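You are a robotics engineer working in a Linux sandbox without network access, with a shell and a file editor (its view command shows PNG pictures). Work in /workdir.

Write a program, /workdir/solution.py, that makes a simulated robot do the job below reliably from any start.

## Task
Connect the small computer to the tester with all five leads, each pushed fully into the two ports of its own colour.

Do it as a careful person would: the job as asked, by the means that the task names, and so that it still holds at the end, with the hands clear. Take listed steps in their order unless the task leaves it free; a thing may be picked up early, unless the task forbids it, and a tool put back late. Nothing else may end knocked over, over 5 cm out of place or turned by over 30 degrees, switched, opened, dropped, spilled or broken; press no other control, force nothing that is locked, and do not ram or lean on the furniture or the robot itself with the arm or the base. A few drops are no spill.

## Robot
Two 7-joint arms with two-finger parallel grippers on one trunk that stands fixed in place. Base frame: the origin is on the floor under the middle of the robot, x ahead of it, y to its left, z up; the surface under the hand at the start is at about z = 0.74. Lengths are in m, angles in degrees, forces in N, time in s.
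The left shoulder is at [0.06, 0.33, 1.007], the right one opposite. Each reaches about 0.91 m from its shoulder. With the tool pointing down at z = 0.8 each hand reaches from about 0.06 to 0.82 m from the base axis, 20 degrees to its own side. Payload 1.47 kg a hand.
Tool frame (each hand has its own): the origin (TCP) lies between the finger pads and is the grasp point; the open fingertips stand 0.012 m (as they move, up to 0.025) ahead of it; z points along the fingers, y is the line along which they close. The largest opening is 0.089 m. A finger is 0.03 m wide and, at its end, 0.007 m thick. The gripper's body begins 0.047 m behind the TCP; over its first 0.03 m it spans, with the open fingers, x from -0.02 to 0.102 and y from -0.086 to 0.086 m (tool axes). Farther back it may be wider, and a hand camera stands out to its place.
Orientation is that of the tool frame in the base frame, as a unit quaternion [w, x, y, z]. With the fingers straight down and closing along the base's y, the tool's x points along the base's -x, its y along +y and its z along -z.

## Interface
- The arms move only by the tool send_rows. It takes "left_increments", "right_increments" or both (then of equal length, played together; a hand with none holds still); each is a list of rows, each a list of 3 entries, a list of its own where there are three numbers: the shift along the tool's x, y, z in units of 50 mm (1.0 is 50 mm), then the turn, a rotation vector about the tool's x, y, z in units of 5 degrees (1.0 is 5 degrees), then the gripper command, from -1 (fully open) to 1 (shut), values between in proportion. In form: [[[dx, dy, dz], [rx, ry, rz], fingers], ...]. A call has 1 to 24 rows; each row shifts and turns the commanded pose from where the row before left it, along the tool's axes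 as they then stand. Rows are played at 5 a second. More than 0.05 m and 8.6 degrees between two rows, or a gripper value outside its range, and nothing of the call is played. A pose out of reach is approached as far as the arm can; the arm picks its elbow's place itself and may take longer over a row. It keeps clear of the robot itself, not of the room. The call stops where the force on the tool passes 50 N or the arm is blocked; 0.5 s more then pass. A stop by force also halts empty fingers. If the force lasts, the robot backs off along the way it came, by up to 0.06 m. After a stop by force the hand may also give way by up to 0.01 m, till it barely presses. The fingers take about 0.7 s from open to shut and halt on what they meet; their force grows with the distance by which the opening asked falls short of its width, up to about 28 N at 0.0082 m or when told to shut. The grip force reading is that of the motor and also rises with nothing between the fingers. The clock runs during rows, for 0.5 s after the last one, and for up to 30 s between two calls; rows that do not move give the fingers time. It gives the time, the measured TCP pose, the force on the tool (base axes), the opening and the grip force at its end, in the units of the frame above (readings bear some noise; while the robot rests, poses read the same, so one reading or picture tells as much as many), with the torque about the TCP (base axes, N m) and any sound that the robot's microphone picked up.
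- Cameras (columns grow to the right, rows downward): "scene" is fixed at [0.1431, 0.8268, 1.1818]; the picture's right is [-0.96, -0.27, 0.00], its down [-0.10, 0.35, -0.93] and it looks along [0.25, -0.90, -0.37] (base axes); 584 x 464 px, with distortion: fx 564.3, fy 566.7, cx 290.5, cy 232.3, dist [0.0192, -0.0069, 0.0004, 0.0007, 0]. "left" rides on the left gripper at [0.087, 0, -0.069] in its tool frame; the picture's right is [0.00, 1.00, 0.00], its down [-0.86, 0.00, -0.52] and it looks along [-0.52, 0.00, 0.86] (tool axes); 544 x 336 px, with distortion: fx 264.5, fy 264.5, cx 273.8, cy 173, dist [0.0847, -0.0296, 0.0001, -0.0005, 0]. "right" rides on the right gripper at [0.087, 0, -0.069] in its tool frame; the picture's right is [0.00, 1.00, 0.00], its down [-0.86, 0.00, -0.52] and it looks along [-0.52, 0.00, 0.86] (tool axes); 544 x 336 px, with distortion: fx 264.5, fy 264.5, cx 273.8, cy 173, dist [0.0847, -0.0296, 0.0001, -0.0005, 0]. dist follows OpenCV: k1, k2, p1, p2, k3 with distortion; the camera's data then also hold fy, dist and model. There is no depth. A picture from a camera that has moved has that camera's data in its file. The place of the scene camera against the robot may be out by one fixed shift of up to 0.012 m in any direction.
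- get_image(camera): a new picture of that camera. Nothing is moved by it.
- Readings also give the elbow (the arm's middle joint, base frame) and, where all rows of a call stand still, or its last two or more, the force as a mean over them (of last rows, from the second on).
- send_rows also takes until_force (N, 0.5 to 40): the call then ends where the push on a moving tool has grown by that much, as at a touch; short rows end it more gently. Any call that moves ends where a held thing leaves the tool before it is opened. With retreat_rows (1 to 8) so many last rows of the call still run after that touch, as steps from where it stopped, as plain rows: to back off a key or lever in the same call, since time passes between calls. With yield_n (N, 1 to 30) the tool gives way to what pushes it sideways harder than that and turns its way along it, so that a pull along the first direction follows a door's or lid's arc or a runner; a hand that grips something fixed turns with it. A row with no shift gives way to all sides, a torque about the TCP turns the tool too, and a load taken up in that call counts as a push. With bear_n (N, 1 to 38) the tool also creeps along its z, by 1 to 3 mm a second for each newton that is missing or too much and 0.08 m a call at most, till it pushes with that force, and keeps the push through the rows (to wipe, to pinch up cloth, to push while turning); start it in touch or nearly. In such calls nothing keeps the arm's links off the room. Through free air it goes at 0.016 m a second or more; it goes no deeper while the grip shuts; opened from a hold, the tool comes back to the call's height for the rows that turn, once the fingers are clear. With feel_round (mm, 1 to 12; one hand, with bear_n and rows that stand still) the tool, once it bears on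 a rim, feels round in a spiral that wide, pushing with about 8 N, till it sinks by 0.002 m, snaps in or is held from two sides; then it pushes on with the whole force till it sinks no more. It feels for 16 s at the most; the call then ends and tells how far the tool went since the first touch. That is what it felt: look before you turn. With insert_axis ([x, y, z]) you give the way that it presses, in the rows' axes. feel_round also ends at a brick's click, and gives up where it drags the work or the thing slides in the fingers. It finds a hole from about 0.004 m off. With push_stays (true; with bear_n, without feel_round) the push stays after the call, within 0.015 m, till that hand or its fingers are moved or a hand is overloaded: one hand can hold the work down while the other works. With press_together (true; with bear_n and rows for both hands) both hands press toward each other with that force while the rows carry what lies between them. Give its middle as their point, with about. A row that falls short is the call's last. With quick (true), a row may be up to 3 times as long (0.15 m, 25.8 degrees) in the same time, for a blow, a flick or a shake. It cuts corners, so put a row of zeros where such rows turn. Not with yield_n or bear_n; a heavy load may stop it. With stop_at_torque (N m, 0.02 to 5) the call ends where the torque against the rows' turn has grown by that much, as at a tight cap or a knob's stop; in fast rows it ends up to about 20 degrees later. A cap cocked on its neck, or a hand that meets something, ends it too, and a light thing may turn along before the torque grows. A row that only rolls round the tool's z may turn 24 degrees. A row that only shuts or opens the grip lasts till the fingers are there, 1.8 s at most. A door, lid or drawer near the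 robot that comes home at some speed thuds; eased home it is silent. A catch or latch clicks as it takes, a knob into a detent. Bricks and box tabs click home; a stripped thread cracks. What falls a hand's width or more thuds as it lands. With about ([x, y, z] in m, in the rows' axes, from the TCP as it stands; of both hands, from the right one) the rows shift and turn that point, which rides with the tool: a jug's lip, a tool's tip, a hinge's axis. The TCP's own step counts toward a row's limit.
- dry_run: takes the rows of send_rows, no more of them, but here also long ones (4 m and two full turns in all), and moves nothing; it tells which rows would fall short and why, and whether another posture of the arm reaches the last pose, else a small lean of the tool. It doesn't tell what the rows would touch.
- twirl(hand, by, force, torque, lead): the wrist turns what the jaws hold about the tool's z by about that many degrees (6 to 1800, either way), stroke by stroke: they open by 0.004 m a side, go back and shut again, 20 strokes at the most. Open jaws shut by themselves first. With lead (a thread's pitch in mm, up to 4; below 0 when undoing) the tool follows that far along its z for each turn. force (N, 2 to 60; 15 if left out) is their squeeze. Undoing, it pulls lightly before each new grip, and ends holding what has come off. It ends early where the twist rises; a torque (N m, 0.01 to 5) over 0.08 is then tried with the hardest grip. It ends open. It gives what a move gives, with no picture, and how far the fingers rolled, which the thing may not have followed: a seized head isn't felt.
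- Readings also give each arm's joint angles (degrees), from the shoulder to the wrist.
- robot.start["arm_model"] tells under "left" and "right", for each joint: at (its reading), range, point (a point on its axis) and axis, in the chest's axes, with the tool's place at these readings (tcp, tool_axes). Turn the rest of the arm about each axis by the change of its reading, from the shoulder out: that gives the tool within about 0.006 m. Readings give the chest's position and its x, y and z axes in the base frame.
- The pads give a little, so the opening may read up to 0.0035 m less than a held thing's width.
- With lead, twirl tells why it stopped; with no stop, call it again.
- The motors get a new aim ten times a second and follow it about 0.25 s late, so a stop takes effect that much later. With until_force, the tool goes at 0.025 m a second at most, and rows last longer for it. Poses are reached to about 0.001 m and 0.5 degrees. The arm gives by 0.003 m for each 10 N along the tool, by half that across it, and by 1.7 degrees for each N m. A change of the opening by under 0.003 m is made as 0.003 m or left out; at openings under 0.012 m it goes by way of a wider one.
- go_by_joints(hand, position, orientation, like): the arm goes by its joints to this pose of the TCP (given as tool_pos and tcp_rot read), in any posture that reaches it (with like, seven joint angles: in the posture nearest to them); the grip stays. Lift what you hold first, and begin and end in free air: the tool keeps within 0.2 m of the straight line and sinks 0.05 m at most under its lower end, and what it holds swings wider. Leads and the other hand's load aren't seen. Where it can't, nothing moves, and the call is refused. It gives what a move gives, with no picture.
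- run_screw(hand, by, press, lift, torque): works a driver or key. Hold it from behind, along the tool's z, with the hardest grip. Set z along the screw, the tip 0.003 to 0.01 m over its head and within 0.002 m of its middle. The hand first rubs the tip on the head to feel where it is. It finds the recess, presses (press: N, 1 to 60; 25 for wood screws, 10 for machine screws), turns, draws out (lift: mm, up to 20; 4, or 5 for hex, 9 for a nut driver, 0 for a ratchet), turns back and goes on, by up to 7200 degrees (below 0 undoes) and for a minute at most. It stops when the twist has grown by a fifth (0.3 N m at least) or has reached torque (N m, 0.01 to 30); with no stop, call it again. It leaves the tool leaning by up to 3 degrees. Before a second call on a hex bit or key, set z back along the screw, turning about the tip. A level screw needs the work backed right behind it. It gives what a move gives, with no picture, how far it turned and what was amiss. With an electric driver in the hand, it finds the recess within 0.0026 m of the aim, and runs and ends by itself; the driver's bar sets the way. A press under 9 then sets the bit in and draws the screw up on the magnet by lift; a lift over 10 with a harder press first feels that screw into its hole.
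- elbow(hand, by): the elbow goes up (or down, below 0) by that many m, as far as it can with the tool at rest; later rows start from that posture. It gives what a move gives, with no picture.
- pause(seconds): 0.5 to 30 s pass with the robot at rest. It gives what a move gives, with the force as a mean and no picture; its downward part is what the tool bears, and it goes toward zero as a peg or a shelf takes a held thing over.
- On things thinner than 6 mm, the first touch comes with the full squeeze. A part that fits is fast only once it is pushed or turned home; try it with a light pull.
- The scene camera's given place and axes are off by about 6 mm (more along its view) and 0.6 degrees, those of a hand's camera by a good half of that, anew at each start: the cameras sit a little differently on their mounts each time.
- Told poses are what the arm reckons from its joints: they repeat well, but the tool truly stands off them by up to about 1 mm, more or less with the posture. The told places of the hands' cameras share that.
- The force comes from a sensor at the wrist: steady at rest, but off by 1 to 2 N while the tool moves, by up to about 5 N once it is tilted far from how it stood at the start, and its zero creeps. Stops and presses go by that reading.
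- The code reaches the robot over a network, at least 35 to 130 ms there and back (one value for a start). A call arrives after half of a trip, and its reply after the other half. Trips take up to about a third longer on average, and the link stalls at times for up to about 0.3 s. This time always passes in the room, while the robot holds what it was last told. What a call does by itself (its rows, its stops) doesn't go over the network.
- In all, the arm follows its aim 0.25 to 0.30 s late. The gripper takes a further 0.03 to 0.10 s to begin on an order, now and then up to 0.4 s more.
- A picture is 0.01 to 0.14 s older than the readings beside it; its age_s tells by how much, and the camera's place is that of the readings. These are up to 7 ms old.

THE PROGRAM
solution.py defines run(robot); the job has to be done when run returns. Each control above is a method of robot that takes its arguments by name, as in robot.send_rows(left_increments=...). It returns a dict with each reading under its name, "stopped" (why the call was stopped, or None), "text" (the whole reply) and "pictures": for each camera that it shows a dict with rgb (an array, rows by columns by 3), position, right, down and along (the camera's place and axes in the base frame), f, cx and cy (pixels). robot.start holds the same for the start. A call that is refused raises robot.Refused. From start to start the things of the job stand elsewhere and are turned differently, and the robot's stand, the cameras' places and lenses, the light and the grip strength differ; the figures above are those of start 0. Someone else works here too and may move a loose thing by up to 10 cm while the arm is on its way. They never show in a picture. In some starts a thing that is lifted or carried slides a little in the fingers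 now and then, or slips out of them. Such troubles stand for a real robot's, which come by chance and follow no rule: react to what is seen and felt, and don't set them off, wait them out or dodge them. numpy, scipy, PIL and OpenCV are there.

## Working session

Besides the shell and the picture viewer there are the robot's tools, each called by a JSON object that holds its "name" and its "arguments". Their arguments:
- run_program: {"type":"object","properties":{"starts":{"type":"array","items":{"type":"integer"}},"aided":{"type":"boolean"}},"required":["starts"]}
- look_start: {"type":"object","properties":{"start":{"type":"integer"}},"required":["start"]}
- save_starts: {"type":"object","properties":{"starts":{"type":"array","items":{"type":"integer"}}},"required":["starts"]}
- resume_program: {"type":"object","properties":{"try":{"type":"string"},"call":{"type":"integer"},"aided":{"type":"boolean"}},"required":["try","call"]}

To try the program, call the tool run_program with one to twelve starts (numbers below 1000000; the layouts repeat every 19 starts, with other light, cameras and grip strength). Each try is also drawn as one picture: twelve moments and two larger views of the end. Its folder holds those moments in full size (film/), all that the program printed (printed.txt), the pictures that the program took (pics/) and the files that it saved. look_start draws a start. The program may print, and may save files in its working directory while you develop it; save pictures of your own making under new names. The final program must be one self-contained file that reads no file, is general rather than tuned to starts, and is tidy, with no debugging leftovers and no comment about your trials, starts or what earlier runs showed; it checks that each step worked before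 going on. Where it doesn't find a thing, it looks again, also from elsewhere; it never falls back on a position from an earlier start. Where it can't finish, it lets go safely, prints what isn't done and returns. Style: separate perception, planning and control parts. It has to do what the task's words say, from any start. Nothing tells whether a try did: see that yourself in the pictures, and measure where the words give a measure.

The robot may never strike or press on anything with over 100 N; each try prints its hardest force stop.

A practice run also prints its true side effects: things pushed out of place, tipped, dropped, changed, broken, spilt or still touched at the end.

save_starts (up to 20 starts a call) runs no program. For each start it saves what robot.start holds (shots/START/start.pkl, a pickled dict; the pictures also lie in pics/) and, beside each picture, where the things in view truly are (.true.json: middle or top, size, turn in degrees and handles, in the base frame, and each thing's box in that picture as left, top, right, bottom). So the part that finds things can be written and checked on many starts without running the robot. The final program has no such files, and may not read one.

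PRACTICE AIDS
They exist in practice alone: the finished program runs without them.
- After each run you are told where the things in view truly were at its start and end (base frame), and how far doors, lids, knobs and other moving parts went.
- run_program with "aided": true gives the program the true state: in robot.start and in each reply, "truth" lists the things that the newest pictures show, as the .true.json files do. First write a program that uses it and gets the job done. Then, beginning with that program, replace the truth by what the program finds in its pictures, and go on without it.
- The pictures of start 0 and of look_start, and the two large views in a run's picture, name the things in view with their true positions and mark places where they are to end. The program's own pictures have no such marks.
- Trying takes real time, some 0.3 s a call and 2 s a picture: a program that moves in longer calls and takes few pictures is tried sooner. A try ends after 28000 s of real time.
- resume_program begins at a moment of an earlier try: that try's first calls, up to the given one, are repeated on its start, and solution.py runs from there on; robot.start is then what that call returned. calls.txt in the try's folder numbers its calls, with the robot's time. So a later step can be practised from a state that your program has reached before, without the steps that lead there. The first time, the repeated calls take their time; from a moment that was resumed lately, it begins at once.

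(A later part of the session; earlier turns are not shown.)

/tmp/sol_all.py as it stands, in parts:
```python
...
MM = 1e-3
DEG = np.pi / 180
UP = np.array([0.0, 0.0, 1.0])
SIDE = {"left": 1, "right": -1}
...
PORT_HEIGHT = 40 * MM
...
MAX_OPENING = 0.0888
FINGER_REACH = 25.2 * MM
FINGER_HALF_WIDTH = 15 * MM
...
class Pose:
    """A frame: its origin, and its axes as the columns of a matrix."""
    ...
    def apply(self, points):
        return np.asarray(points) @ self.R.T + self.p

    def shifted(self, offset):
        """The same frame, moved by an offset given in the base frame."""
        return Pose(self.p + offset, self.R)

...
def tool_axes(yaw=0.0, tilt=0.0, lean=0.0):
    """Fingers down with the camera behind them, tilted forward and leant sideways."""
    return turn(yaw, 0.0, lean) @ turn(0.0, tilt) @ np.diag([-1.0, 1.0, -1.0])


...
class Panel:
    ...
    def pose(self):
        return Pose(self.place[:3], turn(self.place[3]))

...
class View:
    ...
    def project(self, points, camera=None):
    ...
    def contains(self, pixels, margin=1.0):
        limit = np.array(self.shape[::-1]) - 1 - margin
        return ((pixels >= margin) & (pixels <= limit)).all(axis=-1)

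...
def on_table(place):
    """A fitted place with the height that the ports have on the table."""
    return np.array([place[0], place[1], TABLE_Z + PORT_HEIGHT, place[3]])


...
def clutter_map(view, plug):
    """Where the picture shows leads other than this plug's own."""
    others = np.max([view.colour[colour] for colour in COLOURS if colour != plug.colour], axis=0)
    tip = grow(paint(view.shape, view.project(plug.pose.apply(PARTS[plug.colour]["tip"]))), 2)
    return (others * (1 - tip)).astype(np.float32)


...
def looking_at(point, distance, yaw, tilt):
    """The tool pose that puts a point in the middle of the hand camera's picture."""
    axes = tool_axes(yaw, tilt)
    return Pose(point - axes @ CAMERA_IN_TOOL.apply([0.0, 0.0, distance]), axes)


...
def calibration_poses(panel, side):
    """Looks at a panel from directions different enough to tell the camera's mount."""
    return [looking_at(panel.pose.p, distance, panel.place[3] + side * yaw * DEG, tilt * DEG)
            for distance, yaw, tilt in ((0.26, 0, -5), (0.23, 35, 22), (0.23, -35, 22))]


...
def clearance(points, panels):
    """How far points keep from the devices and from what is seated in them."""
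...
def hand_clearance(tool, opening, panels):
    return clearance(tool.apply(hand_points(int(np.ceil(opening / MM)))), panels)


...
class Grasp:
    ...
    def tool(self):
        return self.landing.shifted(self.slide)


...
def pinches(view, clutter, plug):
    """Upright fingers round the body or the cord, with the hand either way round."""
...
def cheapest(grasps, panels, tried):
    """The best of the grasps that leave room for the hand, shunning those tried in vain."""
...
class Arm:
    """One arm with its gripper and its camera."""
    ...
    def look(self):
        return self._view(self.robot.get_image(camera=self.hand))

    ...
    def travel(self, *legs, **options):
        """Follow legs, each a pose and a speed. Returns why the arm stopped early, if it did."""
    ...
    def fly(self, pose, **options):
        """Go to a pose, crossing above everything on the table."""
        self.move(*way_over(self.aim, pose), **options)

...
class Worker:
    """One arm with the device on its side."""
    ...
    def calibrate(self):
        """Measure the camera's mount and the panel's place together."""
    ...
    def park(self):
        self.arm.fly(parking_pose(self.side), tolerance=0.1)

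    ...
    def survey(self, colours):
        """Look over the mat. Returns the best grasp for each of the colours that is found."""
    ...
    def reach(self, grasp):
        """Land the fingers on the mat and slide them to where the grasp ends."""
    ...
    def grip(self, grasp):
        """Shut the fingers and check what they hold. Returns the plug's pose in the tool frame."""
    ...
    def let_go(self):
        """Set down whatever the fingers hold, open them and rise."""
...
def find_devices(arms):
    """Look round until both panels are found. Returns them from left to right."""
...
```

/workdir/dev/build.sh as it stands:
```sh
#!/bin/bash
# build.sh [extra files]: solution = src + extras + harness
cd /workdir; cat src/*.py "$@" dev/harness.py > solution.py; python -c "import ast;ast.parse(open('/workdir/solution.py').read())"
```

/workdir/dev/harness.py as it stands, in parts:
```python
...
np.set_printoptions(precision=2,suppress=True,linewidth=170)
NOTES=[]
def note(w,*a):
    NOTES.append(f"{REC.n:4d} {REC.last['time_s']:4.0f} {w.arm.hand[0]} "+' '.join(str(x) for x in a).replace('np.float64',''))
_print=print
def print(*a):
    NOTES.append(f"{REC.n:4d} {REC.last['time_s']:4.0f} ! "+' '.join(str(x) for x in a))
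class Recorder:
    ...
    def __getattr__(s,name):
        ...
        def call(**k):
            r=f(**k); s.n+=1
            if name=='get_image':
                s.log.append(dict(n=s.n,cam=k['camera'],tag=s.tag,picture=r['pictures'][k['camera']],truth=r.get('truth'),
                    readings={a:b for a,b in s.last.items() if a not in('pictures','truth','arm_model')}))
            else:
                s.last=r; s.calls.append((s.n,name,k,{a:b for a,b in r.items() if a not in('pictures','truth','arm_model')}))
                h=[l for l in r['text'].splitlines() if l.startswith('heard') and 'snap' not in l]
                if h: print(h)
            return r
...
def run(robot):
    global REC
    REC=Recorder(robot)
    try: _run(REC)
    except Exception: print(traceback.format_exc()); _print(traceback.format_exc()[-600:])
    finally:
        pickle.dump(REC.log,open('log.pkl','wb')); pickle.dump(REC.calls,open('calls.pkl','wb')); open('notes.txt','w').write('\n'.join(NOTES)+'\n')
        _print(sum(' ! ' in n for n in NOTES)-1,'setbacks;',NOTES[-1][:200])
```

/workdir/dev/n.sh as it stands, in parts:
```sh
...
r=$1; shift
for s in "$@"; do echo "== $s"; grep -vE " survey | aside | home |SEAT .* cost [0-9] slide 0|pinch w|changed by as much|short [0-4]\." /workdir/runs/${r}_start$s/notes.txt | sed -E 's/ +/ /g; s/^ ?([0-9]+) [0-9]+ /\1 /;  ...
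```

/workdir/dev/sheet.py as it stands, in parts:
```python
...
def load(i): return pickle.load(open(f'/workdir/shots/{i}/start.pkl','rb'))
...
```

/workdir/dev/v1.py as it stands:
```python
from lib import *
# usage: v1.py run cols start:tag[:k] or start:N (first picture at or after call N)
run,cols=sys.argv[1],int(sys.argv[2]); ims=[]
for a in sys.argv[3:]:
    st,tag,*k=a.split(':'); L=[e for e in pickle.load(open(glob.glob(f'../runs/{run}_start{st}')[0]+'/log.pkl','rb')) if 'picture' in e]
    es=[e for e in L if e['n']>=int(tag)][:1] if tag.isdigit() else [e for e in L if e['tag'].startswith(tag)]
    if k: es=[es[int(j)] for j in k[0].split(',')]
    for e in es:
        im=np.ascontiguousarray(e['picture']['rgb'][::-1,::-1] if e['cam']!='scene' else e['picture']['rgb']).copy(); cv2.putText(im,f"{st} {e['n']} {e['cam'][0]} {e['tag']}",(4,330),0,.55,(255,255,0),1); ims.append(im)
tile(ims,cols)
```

View /workdir/dev/out/m.png

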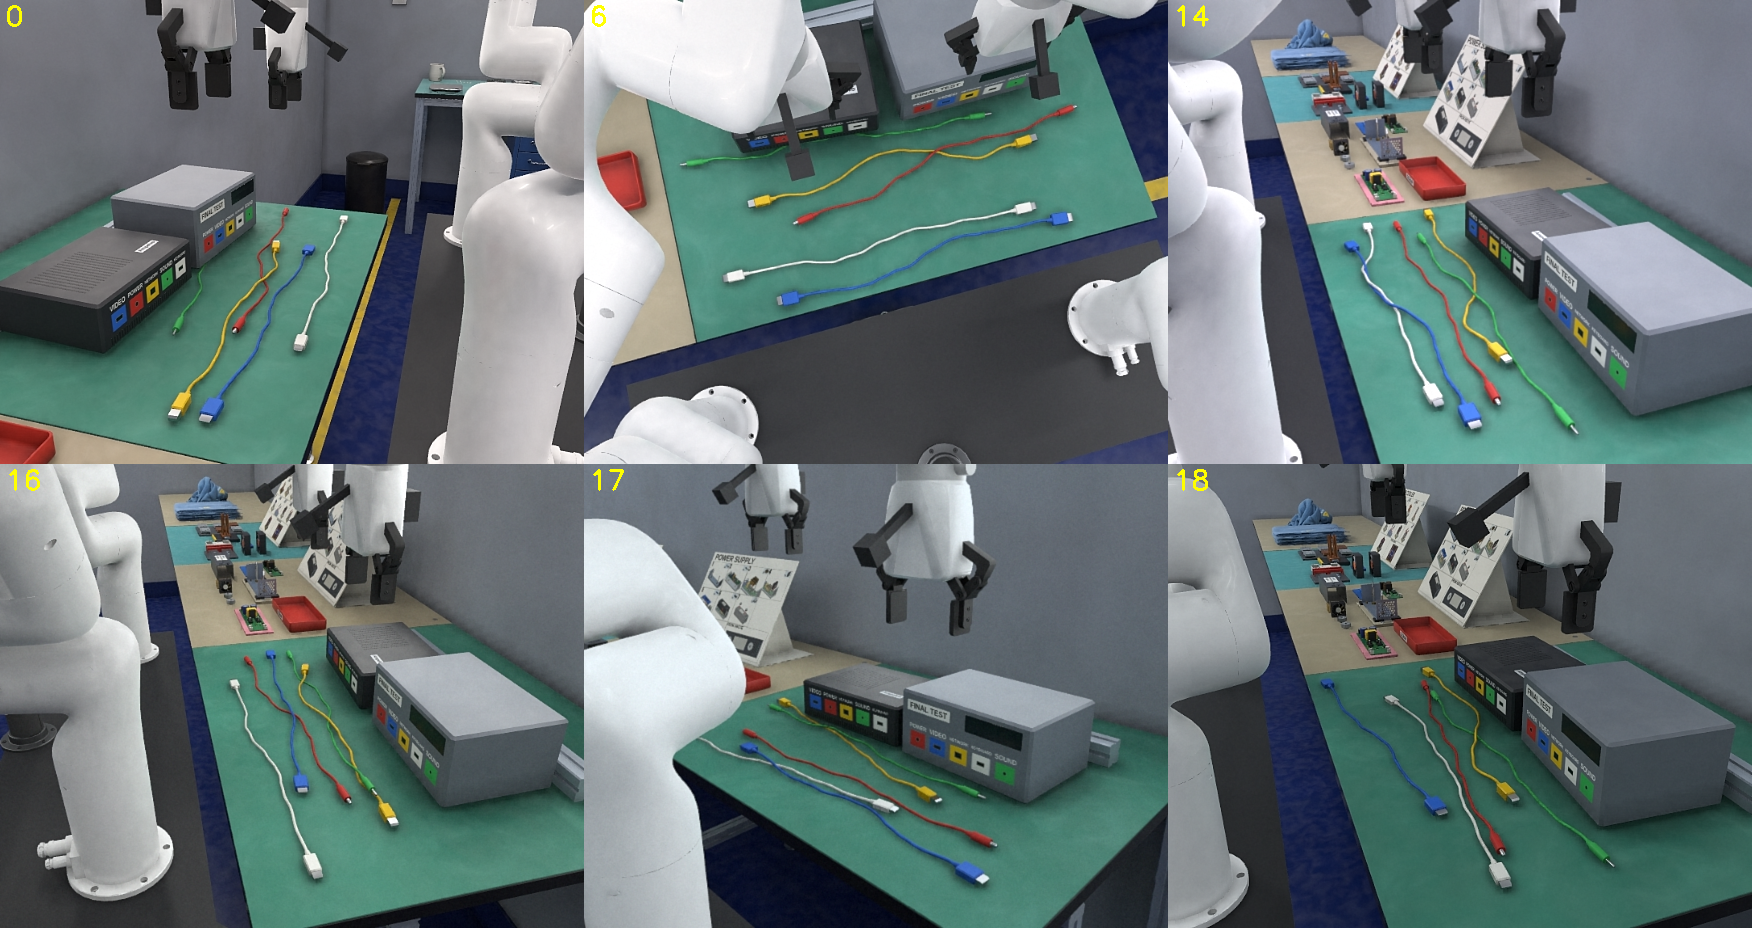

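```bash
cd /workdir/dev; python - <<'E'
s=open('harness.py').read()
s=s.replace("            r=f(**k); s.n+=1\n","            if s.n>=CAP_CALLS or s.last['time_s']>CAP_TIME or _time.time()-T0>CAP_REAL: raise Capped()\n            r=f(**k); s.n+=1\n")
s=s.replace("NOTES=[]\n","NOTES=[]\nCAP_CALLS,CAP_TIME,CAP_REAL,T0=900,1500,2700,_time.time()\nclass Capped(BaseException): pass\n")
s=s.replace("except Exception: print(traceback","except (Exception,Capped): print(traceback")
open('harness.py','w').write(s)
E
cat > x1.py <<'E'

def dev_state(reply):
    return [(t['name'][:4],t['centre'],t['yaw'],t.get('tilt')) for t in reply.get('truth',[]) if t['name'] in('tester','small computer')]
def run(robot):
    arms=[Arm(robot,h) for h in SIDE]; panels=find_devices(arms)
    ty=panels[1].place[:2]; cy=panels[0].place[:2]
    workers=[Worker(a,p,panels) for a,p in zip(arms,panels)]
    k=int(np.argmin([np.linalg.norm(np.r_[cy,ty]-x) for x in ([.547,.132,.529,-.146],[.47,.078,.484,-.205],[.497,.072,.489,-.218],[.547,.123,.53,-.16])]))
    i,colour=((1,'green'),(1,'green'),(0,'green'),(1,'yellow'))[k]
    w=workers[i]; arm=w.arm; workers[1-i].park(); w.calibrate(); panels[1-i].place=on_table(panels[1-i].place)
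    robot.log.append(dict(tag="state", panels=[(p.place.copy(), p.colours, p.height) for p in panels], mounts=[a.mount for a in arms]))
    g=w.survey([colour])[colour]; plug=g.plug
    view=[v for v in w.views if v.contains(v.project(plug.middle),20)][-1]
    g=cheapest(pinches(view,clutter_map(view,plug),plug),panels,[])
    note(w,k,colour,g.cost,plug.middle,plug.pose.heading/DEG,len(plug.cord),plug.cord[-1],g.tool.p)
    w.reach(g); w.grip(g)
    c=np.array([clearance(p[None],panels) for p in plug.cord]); j=int(np.argmax(c<3*MM)) if (c<3*MM).any() else len(c)-1
    P=plug.cord[j]; tip=arm.aim.apply([0,0,FINGER_REACH-4*MM]); L=np.linalg.norm(P-tip); note(w,'pin',P,L,j)
    front=-w.panel.pose.R[:,0]; out=(tip-P)*[1,1,0]/L
    u=front*0.5+UP*0.866+out*(0.3 if k else 0.0); u/=np.linalg.norm(u)
    tare=arm.force; base=arm.aim
    goal=P+u*0.85*L-tip
    lim=base.shifted(goal)
    for _ in range(30):
        if hand_clearance(lim,20*MM,panels)>6*MM: break
        lim=lim.shifted(out*3*MM)
    arm.travel((base.shifted(UP*10*MM),0.025),(lim,0.025),until_force=15)
    for n in range(36):
        F=arm.force-tare; note(w,n,np.round((arm.pose.p-base.p)/MM),np.round(F,1),f'w {arm.width/MM:.1f}')
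        if n%6==0 or np.linalg.norm(F)>27:
            robot.tag='pull'; arm.look(); note(w,dev_state(robot.log[-1]))
        if np.linalg.norm(F)>27: break
        d=u if np.linalg.norm(F)<14 else front
        arm.travel((arm.aim.shifted(d*4*MM),0.025))
    w.let_go(); arm.opening=0.05; arm.fly(calibration_poses(w.panel,w.side)[2]); robot.tag='end'; arm.look()
E
./build.sh dev/x1.py; python - <<'E'
import pickle
for s,r in ((0,'008'),(1,'008'),(6,'009'),(13,'009')):
    L=pickle.load(open(f'/workdir/runs/{r}_start{s}/log.pkl','rb')); print([p[0][:2].round(3) for p in L[-1]['panels']])
E
```

```text
[array([0.546, 0.133]), array([ 0.527, -0.146])]
[array([0.47 , 0.082]), array([ 0.485, -0.207])]
[array([0.491, 0.073]), array([ 0.489, -0.219])]
[array([0.547, 0.123]), array([ 0.528, -0.16 ])]
```

{"name": "run_program", "arguments": {"starts": [0,1,6,13], "aided": true}}

```text
start 0: the program ran to its end; ended at 83 s after 65 calls; force stops 0; side effects: none; picture: runs/014_start0/film.png
truly, at the start (base frame, m): white keyboard lead middle [0.323, -0.102, 0.742]; white keyboard plug middle [0.306, 0.157, 0.745], turned 4.0 degrees; white keyboard plug middle [0.341, -0.361, 0.745], turned -176.0 degrees; blue video lead middle [0.371, 0.077, 0.742]; blue video plug middle [0.369, 0.325, 0.745], turned 1.0 degrees; blue video plug middle [0.374, -0.17, 0.745], turned -180.0 degrees; red power lead middle [0.44, -0.112, 0.742]; red power plug middle [0.405, 0.141, 0.746], turned 1.0 degrees; red power plug middle [0.478, -0.367, 0.746], turned -173.0 degrees; yellow network lead middle [0.419, 0.082, 0.744]; yellow network plug middle [0.406, 0.331, 0.747], turned 4.0 degrees; yellow network plug middle [0.439, -0.163, 0.747], turned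 -166.0 degrees; green sound lead middle [0.544, -0.089, 0.742]; green sound plug middle [0.49, 0.167, 0.745], turned 12.0 degrees; green sound plug middle [0.6, -0.345, 0.745], turned -168.0 degrees; tester middle [0.618, -0.155, 0.8], turned -96.0 degrees
truly, at the end (base frame, m): white keyboard lead middle [0.323, -0.102, 0.742]; white keyboard plug middle [0.306, 0.157, 0.745], turned 4.0 degrees; white keyboard plug middle [0.341, -0.361, 0.745], turned -176.0 degrees; blue video lead middle [0.371, 0.077, 0.742]; blue video plug middle [0.369, 0.325, 0.745], turned 1.0 degrees; blue video plug middle [0.374, -0.17, 0.745], turned -180.0 degrees; red power lead middle [0.44, -0.112, 0.742]; red power plug middle [0.405, 0.141, 0.746], turned 1.0 degrees; red power plug middle [0.478, -0.367, 0.746], turned -173.0 degrees; yellow network lead middle [0.419, 0.082, 0.744]; yellow network plug middle [0.406, 0.331, 0.747], turned 4.0 degrees; yellow network plug middle [0.439, -0.163, 0.747], turned -166.0 degrees; green sound lead middle [0.51, -0.109, 0.743]; green sound plug middle [0.496, 0.142, 0.745], turned 15.0 degrees; green sound plug middle [0.407, -0.317, 0.746], turned 175.0 degrees; tester middle [0.6, -0.138, 0.8], turned -107.0 degrees
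-1 setbacks;   58   69 r 35 [-161.   45.   80.] [  9.3   4.5 -12.1] w 10.8

start 1: the program ran to its end; ended at 18 s after 11 calls; force stops 0; side effects: none; picture: runs/014_start1/film.png
truly, at the start (base frame, m): white keyboard lead middle [0.233, -0.022, 0.742]; white keyboard plug middle [0.228, 0.237, 0.745], turned 1.0 degrees; white keyboard plug middle [0.239, -0.281, 0.745], turned -179.0 degrees; blue video lead middle [0.37, -0.106, 0.743]; blue video plug middle [0.238, 0.091, 0.747], turned 62.0 degrees; blue video plug middle [0.441, -0.342, 0.745], turned -165.0 degrees; red power lead middle [0.323, -0.062, 0.743]; red power plug middle [0.306, 0.196, 0.746], turned -1.0 degrees; red power plug middle [0.343, -0.32, 0.746], turned -179.0 degrees; yellow network lead middle [0.322, 0.04, 0.744]; yellow network plug middle [0.33, 0.289, 0.747], turned -1.0 degrees; yellow network plug middle [0.325, -0.209, 0.747], turned 179.0 degrees; green sound lead middle [0.432, -0.124, 0.742]; green sound plug middle [0.375, 0.132, 0.745], turned 13.0 degrees; green sound plug middle [0.491, -0.379, 0.747], turned -168.0 degrees; tester middle [0.574, -0.21, 0.8], turned -93.0 degrees
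truly, at the end (base frame, m): white keyboard lead middle [0.233, -0.022, 0.742]; white keyboard plug middle [0.228, 0.237, 0.745], turned 1.0 degrees; white keyboard plug middle [0.239, -0.281, 0.745], turned -179.0 degrees; blue video lead middle [0.37, -0.106, 0.743]; blue video plug middle [0.238, 0.091, 0.747], turned 62.0 degrees; blue video plug middle [0.441, -0.342, 0.745], turned -165.0 degrees; red power lead middle [0.323, -0.062, 0.743]; red power plug middle [0.306, 0.196, 0.746], turned -1.0 degrees; red power plug middle [0.343, -0.32, 0.746], turned -179.0 degrees; yellow network lead middle [0.322, 0.04, 0.744]; yellow network plug middle [0.33, 0.289, 0.747], turned -1.0 degrees; yellow network plug middle [0.325, -0.209, 0.747], turned 179.0 degrees; green sound lead middle [0.432, -0.124, 0.742]; green sound plug middle [0.375, 0.132, 0.745], turned 13.0 degrees; green sound plug middle [0.491, -0.379, 0.747], turned -168.0 degrees; new board middle [0.375, 0.485, 0.759], turned -90.0 degrees
Traceback (most recent call last):
  File "solution.py", line 1578, in run
    try: _run(REC)
         ~~~~^^^^^
  File "solution.py", line 1523, in run
    note(w,k,colour,g.cost,plug.middle,plug.pose.heading/DEG,len(plug.cord),plug.cord[-1],g.tool.p)
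                    ^^^^^^
AttributeError: 'NoneType' object has no attribute 'cost'

0 setbacks;   11   18 ! Traceback (most recent call last):
  File "solution.py", line 1578, in run
    try: _run(REC)
         ~~~~^^^^^
  File "solution.py", line 1523, in run
    note(w,k,colour,g.cost,plug.mid

start 6: the program ran to its end; ended at 90 s after 66 calls; force stops 0; side effects: none; picture: runs/014_start6/film.png
truly, at the start (base frame, m): white keyboard lead middle [0.282, -0.002, 0.742]; white keyboard plug middle [0.291, 0.257, 0.745], turned -2.0 degrees; white keyboard plug middle [0.275, -0.261, 0.745], turned 178.0 degrees; blue video lead middle [0.238, -0.07, 0.742]; blue video plug middle [0.229, 0.176, 0.745], turned -3.0 degrees; blue video plug middle [0.241, -0.316, 0.745], turned 173.0 degrees; red power lead middle [0.398, -0.135, 0.743]; red power plug middle [0.356, 0.119, 0.746], turned 9.0 degrees; red power plug middle [0.43, -0.392, 0.746], turned -173.0 degrees; yellow network lead middle [0.411, -0.059, 0.743]; yellow network plug middle [0.406, 0.185, 0.747], turned 0.0 degrees; yellow network plug middle [0.393, -0.301, 0.747], turned -177.0 degrees; green sound lead middle [0.484, 0.024, 0.742]; green sound plug middle [0.508, 0.285, 0.745], turned -5.0 degrees; green sound plug middle [0.461, -0.237, 0.745], turned 175.0 degrees; tester middle [0.579, -0.217, 0.8], turned -89.0 degrees
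truly, at the end (base frame, m): white keyboard lead middle [0.282, -0.002, 0.742]; white keyboard plug middle [0.291, 0.257, 0.745], turned -2.0 degrees; white keyboard plug middle [0.275, -0.261, 0.745], turned 178.0 degrees; blue video lead middle [0.238, -0.07, 0.742]; blue video plug middle [0.229, 0.176, 0.745], turned -3.0 degrees; blue video plug middle [0.241, -0.316, 0.745], turned 173.0 degrees; red power lead middle [0.398, -0.135, 0.743]; red power plug middle [0.356, 0.119, 0.746], turned 9.0 degrees; red power plug middle [0.43, -0.392, 0.746], turned -173.0 degrees; yellow network lead middle [0.411, -0.059, 0.743]; yellow network plug middle [0.406, 0.185, 0.747], turned 0.0 degrees; yellow network plug middle [0.393, -0.301, 0.747], turned -177.0 degrees; green sound lead middle [0.44, 0.056, 0.747]; green sound plug middle [0.457, -0.185, 0.745], turned -174.0 degrees; small computer middle [0.581, 0.065, 0.779], turned -95.0 degrees; tester middle [0.579, -0.217, 0.8], turned -89.0 degrees
-1 setbacks;   58   68 l 35 [-109.  -17.  178.] [-0.2 -0.2 -0.2] w 10.4

start 13: the program ran to its end; ended at 89 s after 66 calls; force stops 0; side effects: none; picture: runs/014_start13/film.png
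truly, at the start (base frame, m): white keyboard lead middle [0.304, 0.095, 0.742]; white keyboard plug middle [0.285, 0.354, 0.745], turned 4.0 degrees; white keyboard plug middle [0.324, -0.164, 0.745], turned -176.0 degrees; blue video lead middle [0.396, 0.066, 0.743]; blue video plug middle [0.409, 0.313, 0.745], turned -4.0 degrees; blue video plug middle [0.397, -0.182, 0.747], turned -177.0 degrees; red power lead middle [0.381, -0.022, 0.743]; red power plug middle [0.383, 0.231, 0.746], turned -13.0 degrees; red power plug middle [0.387, -0.278, 0.746], turned -180.0 degrees; yellow network lead middle [0.506, -0.115, 0.743]; yellow network plug middle [0.475, 0.133, 0.747], turned 5.0 degrees; yellow network plug middle [0.551, -0.36, 0.747], turned -168.0 degrees; green sound lead middle [0.447, -0.031, 0.742]; green sound plug middle [0.457, 0.231, 0.745], turned -2.0 degrees; green sound plug middle [0.439, -0.293, 0.745], turned 178.0 degrees; small computer middle [0.637, 0.123, 0.779], turned -90.0 degrees
truly, at the end (base frame, m): white keyboard lead middle [0.304, 0.095, 0.742]; white keyboard plug middle [0.285, 0.354, 0.745], turned 4.0 degrees; white keyboard plug middle [0.324, -0.164, 0.745], turned -176.0 degrees; blue video lead middle [0.396, 0.066, 0.743]; blue video plug middle [0.409, 0.313, 0.745], turned -4.0 degrees; blue video plug middle [0.397, -0.182, 0.747], turned -177.0 degrees; red power lead middle [0.381, -0.022, 0.743]; red power plug middle [0.383, 0.231, 0.746], turned -13.0 degrees; red power plug middle [0.387, -0.278, 0.746], turned -180.0 degrees; yellow network lead middle [0.483, -0.209, 0.744]; yellow network plug middle [0.495, 0.029, 0.747], turned 8.0 degrees; yellow network plug middle [0.476, -0.378, 0.75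], turned 174.0 degrees; green sound lead middle [0.447, -0.031, 0.742]; green sound plug middle [0.457, 0.231, 0.745], turned -2.0 degrees; green sound plug middle [0.439, -0.293, 0.745], turned 178.0 degrees; tester middle [0.599, -0.145, 0.8], turned -105.0 degrees
-1 setbacks;   58   68 r 35 [-96.  -5. 168.] [  1.9   4.8 -10. ] w 14.4
```

```bash
cd /workdir/dev; for s in 0 6 13; do echo == $s; cut -c12-150 ../runs/014_start$s/notes.txt | sed -E 's/ +/ /g' | awk 'NR<4 || /tester|comp|test|smal/ || NR%2==0' | tr '\n' ';'; echo; done; python v1.py 014 3 0:pull:1,3,5 0:end 13:pull:2,5 13:end 6:pull:3 6:end
```

```text
== 0
 survey 2 [('g', 1.09, 'pi', 66)]; 0 green 66.0 [ 0.6 -0.34 0.75] -77.69654783587875 9 [ 0.58 -0.28 0.74] [ 0.6 -0.35 0.77]; pinch w 10.5; pin [ 0.58 -0.28 0.74] 0.07449213344941885 8; [('test', [0.612, -0.149, 0.801], -100.0, 0)]; 2 [-45. 35. 56.] [ 1.1 3. -12. ] w 10.5; 4 [-51. 35. 62.] [ 0.6 4.2 -13.1] w 10.5; 6 [-56. 36. 66.] [ 0.7 4.8 -13.3] w 10.5; [('test', [0.603, -0.14, 0.801], -105.0, 0)]; 7 [-60. 36. 66.] [ 1.1 4.6 -12.8] w 10.5; 9 [-66. 37. 69.] [ 1.5 5.1 -13.3] w 10.5; 11 [-74. 38. 69.] [ 3.1 5.8 -15.5] w 10.5; [('test', [0.601, -0.138, 0.801], -106.0, 0)]; 14 [-84. 39. 70.] [ 5.1 5.4 -14.8] w 10.5; 16 [-92. 39. 70.] [ 6.2 5.4 -15.3] w 10.8; 18 [-99. 39. 71.] [ 5.5 4.7 -12.8] w 10.8; [('test', [0.6, -0.138, 0.801], -106.0, 0)]; 19 [-103. 40. 72.] [ 5.5 4.8 -12.8] w 10.8; 21 [-110. 41. 71.] [ 7.8 5.5 -14.7] w 10.8; 23 [-117. 41. 76.] [ 6.1 4.9 -12.8] w 10.8; [('test', [0.6, -0.138, 0.801], -106.0, 0)]; 26 [-127. 42. 76.] [ 7.5 4.9 -13. ] w 10.8; 28 [-136. 43. 77.] [ 6.8 4.3 -11.2] w 10.8; 30 [-142. 43. 80.] [ 7.8 5. -12.7] w 10.8; [('test', [0.6, -0.138, 0.801], -107.0, 0)]; 31 [-145. 43. 80.] [ 8.1 4.7 -12.8] w 10.8; 33 [-152. 44. 80.]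 [ 9.6 5. -13.5] w 10.8; 35 [-161. 45. 80.] [ 9.3 4.5 -12.1] w 10.8;
== 6
 survey 2 [('g', 1.12, 'pi', 60)]; 2 green 60.0 [0.51 0.28 0.75] 84.27861204163167 14 [0.49 0.19 0.74] [0.51 0.28 0.77]; pinch w 10.4; pin [0.49 0.19 0.74] 0.08739280980516981 13; [('smal', [0.581, 0.065, 0.779], -95.0, 0)]; 2 [-51. -60. 66.] [ 0.2 0.3 -0.6] w 10.4; 4 [-54. -58. 73.] [ 0.1 0.4 -0.4] w 10.4; 6 [-57. -55. 80.] [ 0.4 0.4 -0.5] w 10.4; [('smal', [0.581, 0.065, 0.779], -95.0, 0)]; 7 [-60. -54. 83.] [ 0.2 -0.1 -0.4] w 10.4; 9 [-63. -51. 89.] [ 1.1 -1.9 -2.3] w 10.4; 11 [-66. -50. 95.] [ 2.4 -3.4 -4.2] w 10.4; [('smal', [0.581, 0.065, 0.779], -95.0, 0)]; 14 [-72. -46. 106.] [ 1.6 -3.6 -3.7] w 10.4; 16 [-75. -44. 112.] [ 2. -4.6 -4.6] w 10.4; 18 [-78. -42. 119.] [ 2.7 -7.1 -6. ] w 10.4; [('smal', [0.581, 0.065, 0.779], -95.0, 0)]; 19 [-81. -41. 122.] [ 2.9 -7.5 -6.2] w 10.4; 21 [-85. -39. 128.] [ 3.3 -8.4 -6.3] w 10.4; 23 [-88. -36. 135.] [ 3.1 -7.7 -5.5] w 10.4; [('smal', [0.581, 0.065, 0.779], -95.0, 0)]; 26 [-93. -29. 148.] [-0.1 0.2 -0.1] w 10.4; 28 [-98. -26. 155.] [ 0.2 -0.1 -0.2] w 10.4; 30 [-101. -24. 161.] [-0.2 0. -0.1] w 10.4; [('smal', [0.581, 0.065, 0.779], -95.0, 0)]; 31 [-102. -22. 165.] [ 0.4 -0.2 -0.5] w 10.4; 33 [-106. -20. 172.] [-0.1 -0.1 -0.4] w 10.4; 35 [-109. -17. 178.] [-0.2 -0.2 -0.2] w 10.4;
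== 13
 survey 2 [('y', 1.07, 'pi', 60)]; 3 yellow 60.0 [ 0.55 -0.35 0.75] -76.88641052477031 16 [ 0.52 -0.26 0.74] [ 0.55 -0.35 0.77]; pinch w 14.4; pin [ 0.53 -0.28 0.74] 0.07197695513969518 10; [('test', [0.615, -0.163, 0.8], -95.0, 0)]; 2 [-44. 28. 53.] [ 2.9 4.4 -10.2] w 14.4; 4 [-47. 26. 60.] [ 2.4 4.2 -10.2] w 14.4; 6 [-50. 24. 67.] [ 2.6 5.4 -11.1] w 14.4; [('test', [0.61, -0.158, 0.8], -98.0, 0)]; 7 [-52. 23. 71.] [ 2.4 5.3 -11.8] w 14.4; 9 [-55. 21. 77.] [ 2.3 5. -11.3] w 14.4; 11 [-58. 19. 84.] [ 3.1 5.5 -11.6] w 14.4; [('test', [0.607, -0.155, 0.8], -100.0, 0)]; 14 [-63. 16. 94.] [ 2.5 5.5 -11.5] w 14.4; 16 [-66. 14. 101.] [ 1.9 5.1 -11.4] w 14.4; 18 [-69. 12. 108.] [ 2.1 5.3 -9.8] w 14.4; [('test', [0.604, -0.152, 0.8], -102.0, 0)]; 19 [-71. 11. 112.] [ 2.4 5.5 -11.3] w 14.4; 21 [-74. 9. 120.] [ 2.6 5.3 -9.9] w 14.4; 23 [-78. 6. 125.] [ 3.1 6. -11.8] w 14.4; [('test', [0.602, -0.149, 0.8], -103.0, 0)]; 26 [-83. 4. 137.] [ 2.9 5.7 -10.5] w 14.4; 28 [-86. 2. 144.] [ 2.4 5.5 -11.5] w 14.4; 30 [-89. -0. 151.] [ 2.3 5.5 -11.2] w 14.4; [('test', [0.6, -0.147, 0.8], -105.0, 0)]; 31 [-90. -2. 154.] [ 2.8 5.5 -11.2] w 14.4; 33 [-94. -3. 161.] [ 2.6 5.3 -11.5] w 14.4; 35 [-96. -5. 168.] [ 1.9 4.8 -10. ] w 14.4;
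```

View /workdir/dev/out/m.png

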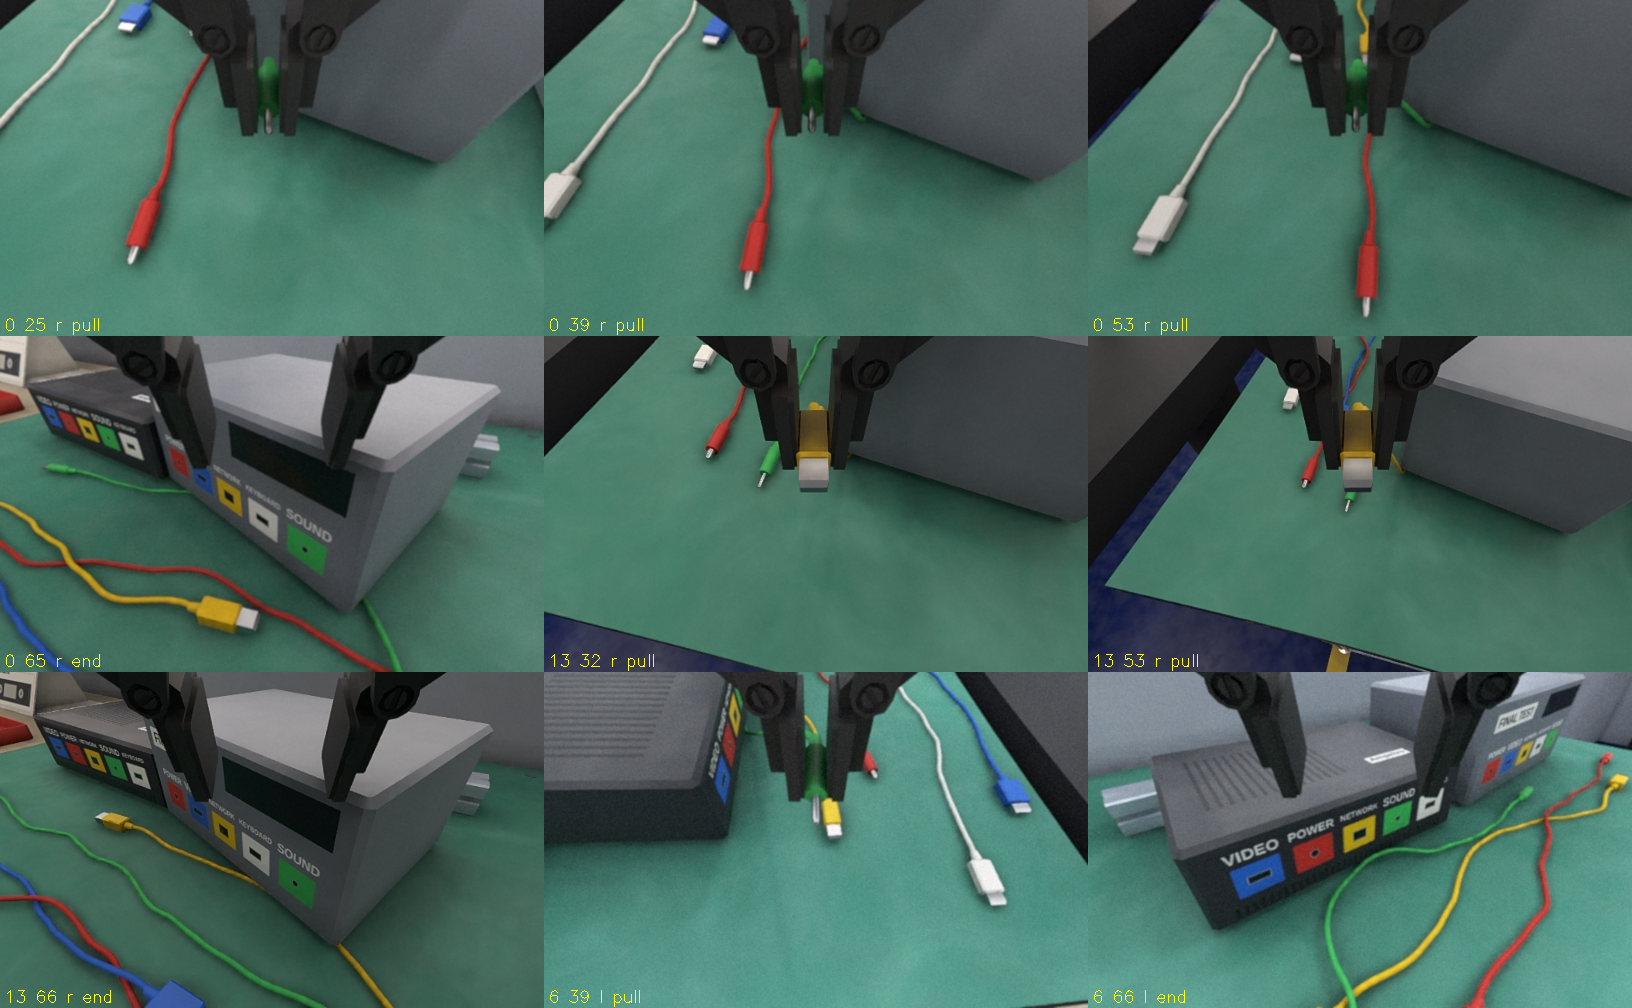

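```bash
cd /workdir/dev; cat > x2.py <<'E'

def dev_state(reply):
    return [(t['name'][:4],t['centre'],t['yaw'],t.get('tilt')) for t in reply.get('truth',[]) if t['name'] in('tester','small computer')]
def run(robot):
    arms=[Arm(robot,h) for h in SIDE]; panels=find_devices(arms)
    ty=panels[1].place[:2]; cy=panels[0].place[:2]
    workers=[Worker(a,p,panels) for a,p in zip(arms,panels)]
    k=int(np.argmin([np.linalg.norm(np.r_[cy,ty]-x) for x in ([.547,.132,.529,-.146],[.47,.078,.484,-.205],[.497,.072,.489,-.218],[.547,.123,.53,-.16])]))
    i,aside=((1,-0.06),(1,-0.1),(0,0.0),(1,-0.1))[k]
    w=workers[i]; arm=w.arm; workers[1-i].park(); w.calibrate(); panels[1-i].place=on_table(panels[1-i].place)
    robot.log.append(dict(tag="state", panels=[(p.place.copy(), p.colours, p.height) for p in panels], mounts=[a.mount for a in arms]))
    P=w.panel; inward=P.pose.R[:,0]
    touch=Pose(P.pose.apply([-FINGER_HALF_WIDTH,aside,P.height-PORT_HEIGHT-18*MM+FINGER_REACH]),tool_axes(P.place[3],0))
    arm.opening=0.0; arm.fly(touch.shifted(-inward*12*MM)); tare=arm.force; base=touch
    arm.travel((touch.shifted(inward*5*MM),0.025),until_force=5)
    for n in range(16):
        arm.travel((arm.aim.shifted(inward*3*MM),0.025))
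        F=arm.force-tare; note(w,n,np.round((arm.pose.p-base.p)/MM),np.round(F,1))
        if np.linalg.norm(F)>32: break
    robot.tag='pull'; arm.look(); note(w,dev_state(robot.log[-1]))
    arm.travel((arm.aim.shifted(-inward*25*MM),0.025))
    arm.opening=MAX_OPENING; arm.fly(calibration_poses(w.panel,w.side)[2 if i else 1]); robot.tag='end'; arm.look(); note(w,dev_state(robot.log[-1]))
    arm.fly(looking_at(P.pose.apply([0.18,-0.125 if i else 0.125,-0.04]),0.3,0.0,-25*DEG),tolerance=1); robot.tag='end'; arm.look()
E
./build.sh dev/x2.py
```

```text
(no output)
```

{"name": "run_program", "arguments": {"starts": [0,1,6,13], "aided": true}}

```text
start 0: the program ran to its end; ended at 24 s after 17 calls; force stops 0; side effects: none; picture: runs/015_start0/film.png
truly, at the start (base frame, m): white keyboard lead middle [0.323, -0.102, 0.742]; white keyboard plug middle [0.306, 0.157, 0.745], turned 4.0 degrees; white keyboard plug middle [0.341, -0.361, 0.745], turned -176.0 degrees; blue video lead middle [0.371, 0.077, 0.742]; blue video plug middle [0.369, 0.325, 0.745], turned 1.0 degrees; blue video plug middle [0.374, -0.17, 0.745], turned -180.0 degrees; red power lead middle [0.44, -0.112, 0.742]; red power plug middle [0.405, 0.141, 0.746], turned 1.0 degrees; red power plug middle [0.478, -0.367, 0.746], turned -173.0 degrees; yellow network lead middle [0.419, 0.082, 0.744]; yellow network plug middle [0.406, 0.331, 0.747], turned 4.0 degrees; yellow network plug middle [0.439, -0.163, 0.747], turned -166.0 degrees; green sound lead middle [0.544, -0.089, 0.742]; green sound plug middle [0.49, 0.167, 0.745], turned 12.0 degrees; green sound plug middle [0.6, -0.345, 0.745], turned -168.0 degrees; tester middle [0.618, -0.155, 0.8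], turned -96.0 degrees
truly, at the end (base frame, m): white keyboard lead middle [0.323, -0.102, 0.742]; white keyboard plug middle [0.306, 0.157, 0.745], turned 4.0 degrees; white keyboard plug middle [0.341, -0.361, 0.745], turned -176.0 degrees; blue video lead middle [0.371, 0.077, 0.742]; blue video plug middle [0.369, 0.325, 0.745], turned 1.0 degrees; blue video plug middle [0.374, -0.17, 0.745], turned -180.0 degrees; red power lead middle [0.44, -0.112, 0.742]; red power plug middle [0.405, 0.141, 0.746], turned 1.0 degrees; red power plug middle [0.478, -0.367, 0.746], turned -173.0 degrees; yellow network lead middle [0.419, 0.082, 0.744]; yellow network plug middle [0.406, 0.331, 0.747], turned 4.0 degrees; yellow network plug middle [0.439, -0.163, 0.747], turned -166.0 degrees; green sound lead middle [0.544, -0.089, 0.742]; green sound plug middle [0.49, 0.167, 0.745], turned 12.0 degrees; green sound plug middle [0.6, -0.345, 0.745], turned -168.0 degrees; tester middle [0.618, -0.155, 0.8], turned -96.0 degrees
e "solution.py", line 1530, in run
    arm.opening=MAX_OPENING; arm.fly(calibration_poses(w.panel,w.side)[2 if i else 1]); robot.tag='end'; arm.look(); note(w,dev_state(robot.log[-1]))
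                             ~~~~~~~^^^^^^^^^^^^^^^^^^^^^^^^^^^^^^^^^^^^^^^^^^^^^^^^^^
  File "solution.py", line 1196, in fly
    self.move(*way_over(self.aim, pose), **options)
    ~~~~~~~~~^^^^^^^^^^^^^^^^^^^^^^^^^^^^^^^^^^^^^^
  File "solution.py", line 1192, in move
    raise Setback(f"the {self.hand} arm fell short ({stopped or 'out of reach'})")
<run_path>.Setback: the right arm fell short (out of reach)

0 setbacks;   17   24 ! Traceback (most recent call last):
  File "solution.py", line 1566, in run
    try: _run(REC)
         ~~~~^^^^^
  File "solution.py", line 1530, in run
    arm.opening=MAX_OPENING; arm.fl

start 1: the program ran to its end; ended at 32 s after 24 calls; force stops 0; side effects: none; picture: runs/015_start1/film.png
truly, at the start (base frame, m): white keyboard lead middle [0.233, -0.022, 0.742]; white keyboard plug middle [0.228, 0.237, 0.745], turned 1.0 degrees; white keyboard plug middle [0.239, -0.281, 0.745], turned -179.0 degrees; blue video lead middle [0.37, -0.106, 0.743]; blue video plug middle [0.238, 0.091, 0.747], turned 62.0 degrees; blue video plug middle [0.441, -0.342, 0.745], turned -165.0 degrees; red power lead middle [0.323, -0.062, 0.743]; red power plug middle [0.306, 0.196, 0.746], turned -1.0 degrees; red power plug middle [0.343, -0.32, 0.746], turned -179.0 degrees; yellow network lead middle [0.322, 0.04, 0.744]; yellow network plug middle [0.33, 0.289, 0.747], turned -1.0 degrees; yellow network plug middle [0.325, -0.209, 0.747], turned 179.0 degrees; green sound lead middle [0.432, -0.124, 0.742]; green sound plug middle [0.375, 0.132, 0.745], turned 13.0 degrees; green sound plug middle [0.491, -0.379, 0.747], turned -168.0 degrees; tester middle [0.574, -0.21, 0.8], turned -93.0 degrees
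truly, at the end (base frame, m): white keyboard lead middle [0.233, -0.022, 0.742]; white keyboard plug middle [0.228, 0.237, 0.745], turned 1.0 degrees; white keyboard plug middle [0.239, -0.281, 0.745], turned -179.0 degrees; blue video lead middle [0.37, -0.106, 0.743]; blue video plug middle [0.238, 0.091, 0.747], turned 62.0 degrees; blue video plug middle [0.441, -0.342, 0.745], turned -165.0 degrees; red power lead middle [0.323, -0.062, 0.743]; red power plug middle [0.306, 0.196, 0.746], turned -1.0 degrees; red power plug middle [0.343, -0.32, 0.746], turned -179.0 degrees; yellow network lead middle [0.322, 0.04, 0.744]; yellow network plug middle [0.33, 0.289, 0.747], turned -1.0 degrees; yellow network plug middle [0.325, -0.209, 0.747], turned 179.0 degrees; green sound lead middle [0.432, -0.124, 0.742]; green sound plug middle [0.375, 0.132, 0.745], turned 13.0 degrees; green sound plug middle [0.489, -0.38, 0.745], turned -169.0 degrees; tester middle [0.586, -0.215, 0.8], turned -87.0 degrees
e "solution.py", line 1530, in run
    arm.opening=MAX_OPENING; arm.fly(calibration_poses(w.panel,w.side)[2 if i else 1]); robot.tag='end'; arm.look(); note(w,dev_state(robot.log[-1]))
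                             ~~~~~~~^^^^^^^^^^^^^^^^^^^^^^^^^^^^^^^^^^^^^^^^^^^^^^^^^^
  File "solution.py", line 1196, in fly
    self.move(*way_over(self.aim, pose), **options)
    ~~~~~~~~~^^^^^^^^^^^^^^^^^^^^^^^^^^^^^^^^^^^^^^
  File "solution.py", line 1192, in move
    raise Setback(f"the {self.hand} arm fell short ({stopped or 'out of reach'})")
<run_path>.Setback: the right arm fell short (out of reach)

0 setbacks;   24   32 ! Traceback (most recent call last):
  File "solution.py", line 1566, in run
    try: _run(REC)
         ~~~~^^^^^
  File "solution.py", line 1530, in run
    arm.opening=MAX_OPENING; arm.fl

start 6: the program ran to its end; ended at 25 s after 18 calls; force stops 0; side effects: none; picture: runs/015_start6/film.png
truly, at the start (base frame, m): white keyboard lead middle [0.282, -0.002, 0.742]; white keyboard plug middle [0.291, 0.257, 0.745], turned -2.0 degrees; white keyboard plug middle [0.275, -0.261, 0.745], turned 178.0 degrees; blue video lead middle [0.238, -0.07, 0.742]; blue video plug middle [0.229, 0.176, 0.745], turned -3.0 degrees; blue video plug middle [0.241, -0.316, 0.745], turned 173.0 degrees; red power lead middle [0.398, -0.135, 0.743]; red power plug middle [0.356, 0.119, 0.746], turned 9.0 degrees; red power plug middle [0.43, -0.392, 0.746], turned -173.0 degrees; yellow network lead middle [0.411, -0.059, 0.743]; yellow network plug middle [0.406, 0.185, 0.747], turned 0.0 degrees; yellow network plug middle [0.393, -0.301, 0.747], turned -177.0 degrees; green sound lead middle [0.484, 0.024, 0.742]; green sound plug middle [0.508, 0.285, 0.745], turned -5.0 degrees; green sound plug middle [0.461, -0.237, 0.745], turned 175.0 degrees; tester middle [0.579, -0.217, 0.8], turned -89.0 degrees
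truly, at the end (base frame, m): white keyboard lead middle [0.282, -0.002, 0.742]; white keyboard plug middle [0.275, -0.261, 0.745], turned 178.0 degrees; blue video lead middle [0.238, -0.07, 0.742]; blue video plug middle [0.229, 0.176, 0.745], turned -3.0 degrees; blue video plug middle [0.241, -0.316, 0.745], turned 173.0 degrees; red power lead middle [0.398, -0.135, 0.743]; red power plug middle [0.43, -0.392, 0.746], turned -173.0 degrees; yellow network lead middle [0.411, -0.059, 0.743]; yellow network plug middle [0.406, 0.185, 0.747], turned 0.0 degrees; yellow network plug middle [0.393, -0.301, 0.747], turned -177.0 degrees; green sound lead middle [0.484, 0.024, 0.742]; green sound plug middle [0.508, 0.285, 0.745], turned -5.0 degrees; green sound plug middle [0.461, -0.237, 0.745], turned 175.0 degrees; small computer middle [0.583, 0.064, 0.779], turned -94.0 degrees; tester middle [0.579, -0.217, 0.8], turned -89.0 degrees
le "solution.py", line 1530, in run
    arm.opening=MAX_OPENING; arm.fly(calibration_poses(w.panel,w.side)[2 if i else 1]); robot.tag='end'; arm.look(); note(w,dev_state(robot.log[-1]))
                             ~~~~~~~^^^^^^^^^^^^^^^^^^^^^^^^^^^^^^^^^^^^^^^^^^^^^^^^^^
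  File "solution.py", line 1196, in fly
    self.move(*way_over(self.aim, pose), **options)
    ~~~~~~~~~^^^^^^^^^^^^^^^^^^^^^^^^^^^^^^^^^^^^^^
  File "solution.py", line 1192, in move
    raise Setback(f"the {self.hand} arm fell short ({stopped or 'out of reach'})")
<run_path>.Setback: the left arm fell short (out of reach)

0 setbacks;   18   25 ! Traceback (most recent call last):
  File "solution.py", line 1566, in run
    try: _run(REC)
         ~~~~^^^^^
  File "solution.py", line 1530, in run
    arm.opening=MAX_OPENING; arm.fl

start 13: the program ran to its end; ended at 24 s after 17 calls; force stops 0; side effects: none; picture: runs/015_start13/film.png
truly, at the start (base frame, m): white keyboard lead middle [0.304, 0.095, 0.742]; white keyboard plug middle [0.285, 0.354, 0.745], turned 4.0 degrees; white keyboard plug middle [0.324, -0.164, 0.745], turned -176.0 degrees; blue video lead middle [0.396, 0.066, 0.743]; blue video plug middle [0.409, 0.313, 0.745], turned -4.0 degrees; blue video plug middle [0.397, -0.182, 0.747], turned -177.0 degrees; red power lead middle [0.381, -0.022, 0.743]; red power plug middle [0.383, 0.231, 0.746], turned -13.0 degrees; red power plug middle [0.387, -0.278, 0.746], turned -180.0 degrees; yellow network lead middle [0.506, -0.115, 0.743]; yellow network plug middle [0.475, 0.133, 0.747], turned 5.0 degrees; yellow network plug middle [0.551, -0.36, 0.747], turned -168.0 degrees; green sound lead middle [0.447, -0.031, 0.742]; green sound plug middle [0.457, 0.231, 0.745], turned -2.0 degrees; green sound plug middle [0.439, -0.293, 0.745], turned 178.0 degrees; small computer middle [0.637, 0.123, 0.779], turned -90.0 degrees
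truly, at the end (base frame, m): white keyboard lead middle [0.304, 0.095, 0.742]; white keyboard plug middle [0.285, 0.354, 0.745], turned 4.0 degrees; white keyboard plug middle [0.324, -0.164, 0.745], turned -176.0 degrees; blue video lead middle [0.396, 0.066, 0.743]; blue video plug middle [0.409, 0.313, 0.745], turned -4.0 degrees; blue video plug middle [0.397, -0.182, 0.747], turned -177.0 degrees; red power lead middle [0.381, -0.022, 0.743]; red power plug middle [0.383, 0.231, 0.746], turned -13.0 degrees; red power plug middle [0.387, -0.278, 0.746], turned -180.0 degrees; yellow network lead middle [0.506, -0.115, 0.743]; yellow network plug middle [0.475, 0.133, 0.747], turned 5.0 degrees; yellow network plug middle [0.551, -0.36, 0.747], turned -168.0 degrees; green sound lead middle [0.447, -0.031, 0.742]; green sound plug middle [0.457, 0.231, 0.745], turned -2.0 degrees; green sound plug middle [0.439, -0.293, 0.745], turned 178.0 degrees; tester middle [0.618, -0.166, 0.8], turned -93.0 degrees
e "solution.py", line 1530, in run
    arm.opening=MAX_OPENING; arm.fly(calibration_poses(w.panel,w.side)[2 if i else 1]); robot.tag='end'; arm.look(); note(w,dev_state(robot.log[-1]))
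                             ~~~~~~~^^^^^^^^^^^^^^^^^^^^^^^^^^^^^^^^^^^^^^^^^^^^^^^^^^
  File "solution.py", line 1196, in fly
    self.move(*way_over(self.aim, pose), **options)
    ~~~~~~~~~^^^^^^^^^^^^^^^^^^^^^^^^^^^^^^^^^^^^^^
  File "solution.py", line 1192, in move
    raise Setback(f"the {self.hand} arm fell short ({stopped or 'out of reach'})")
<run_path>.Setback: the right arm fell short (out of reach)

0 setbacks;   17   24 ! Traceback (most recent call last):
  File "solution.py", line 1566, in run
    try: _run(REC)
         ~~~~^^^^^
  File "solution.py", line 1530, in run
    arm.opening=MAX_OPENING; arm.fl
```

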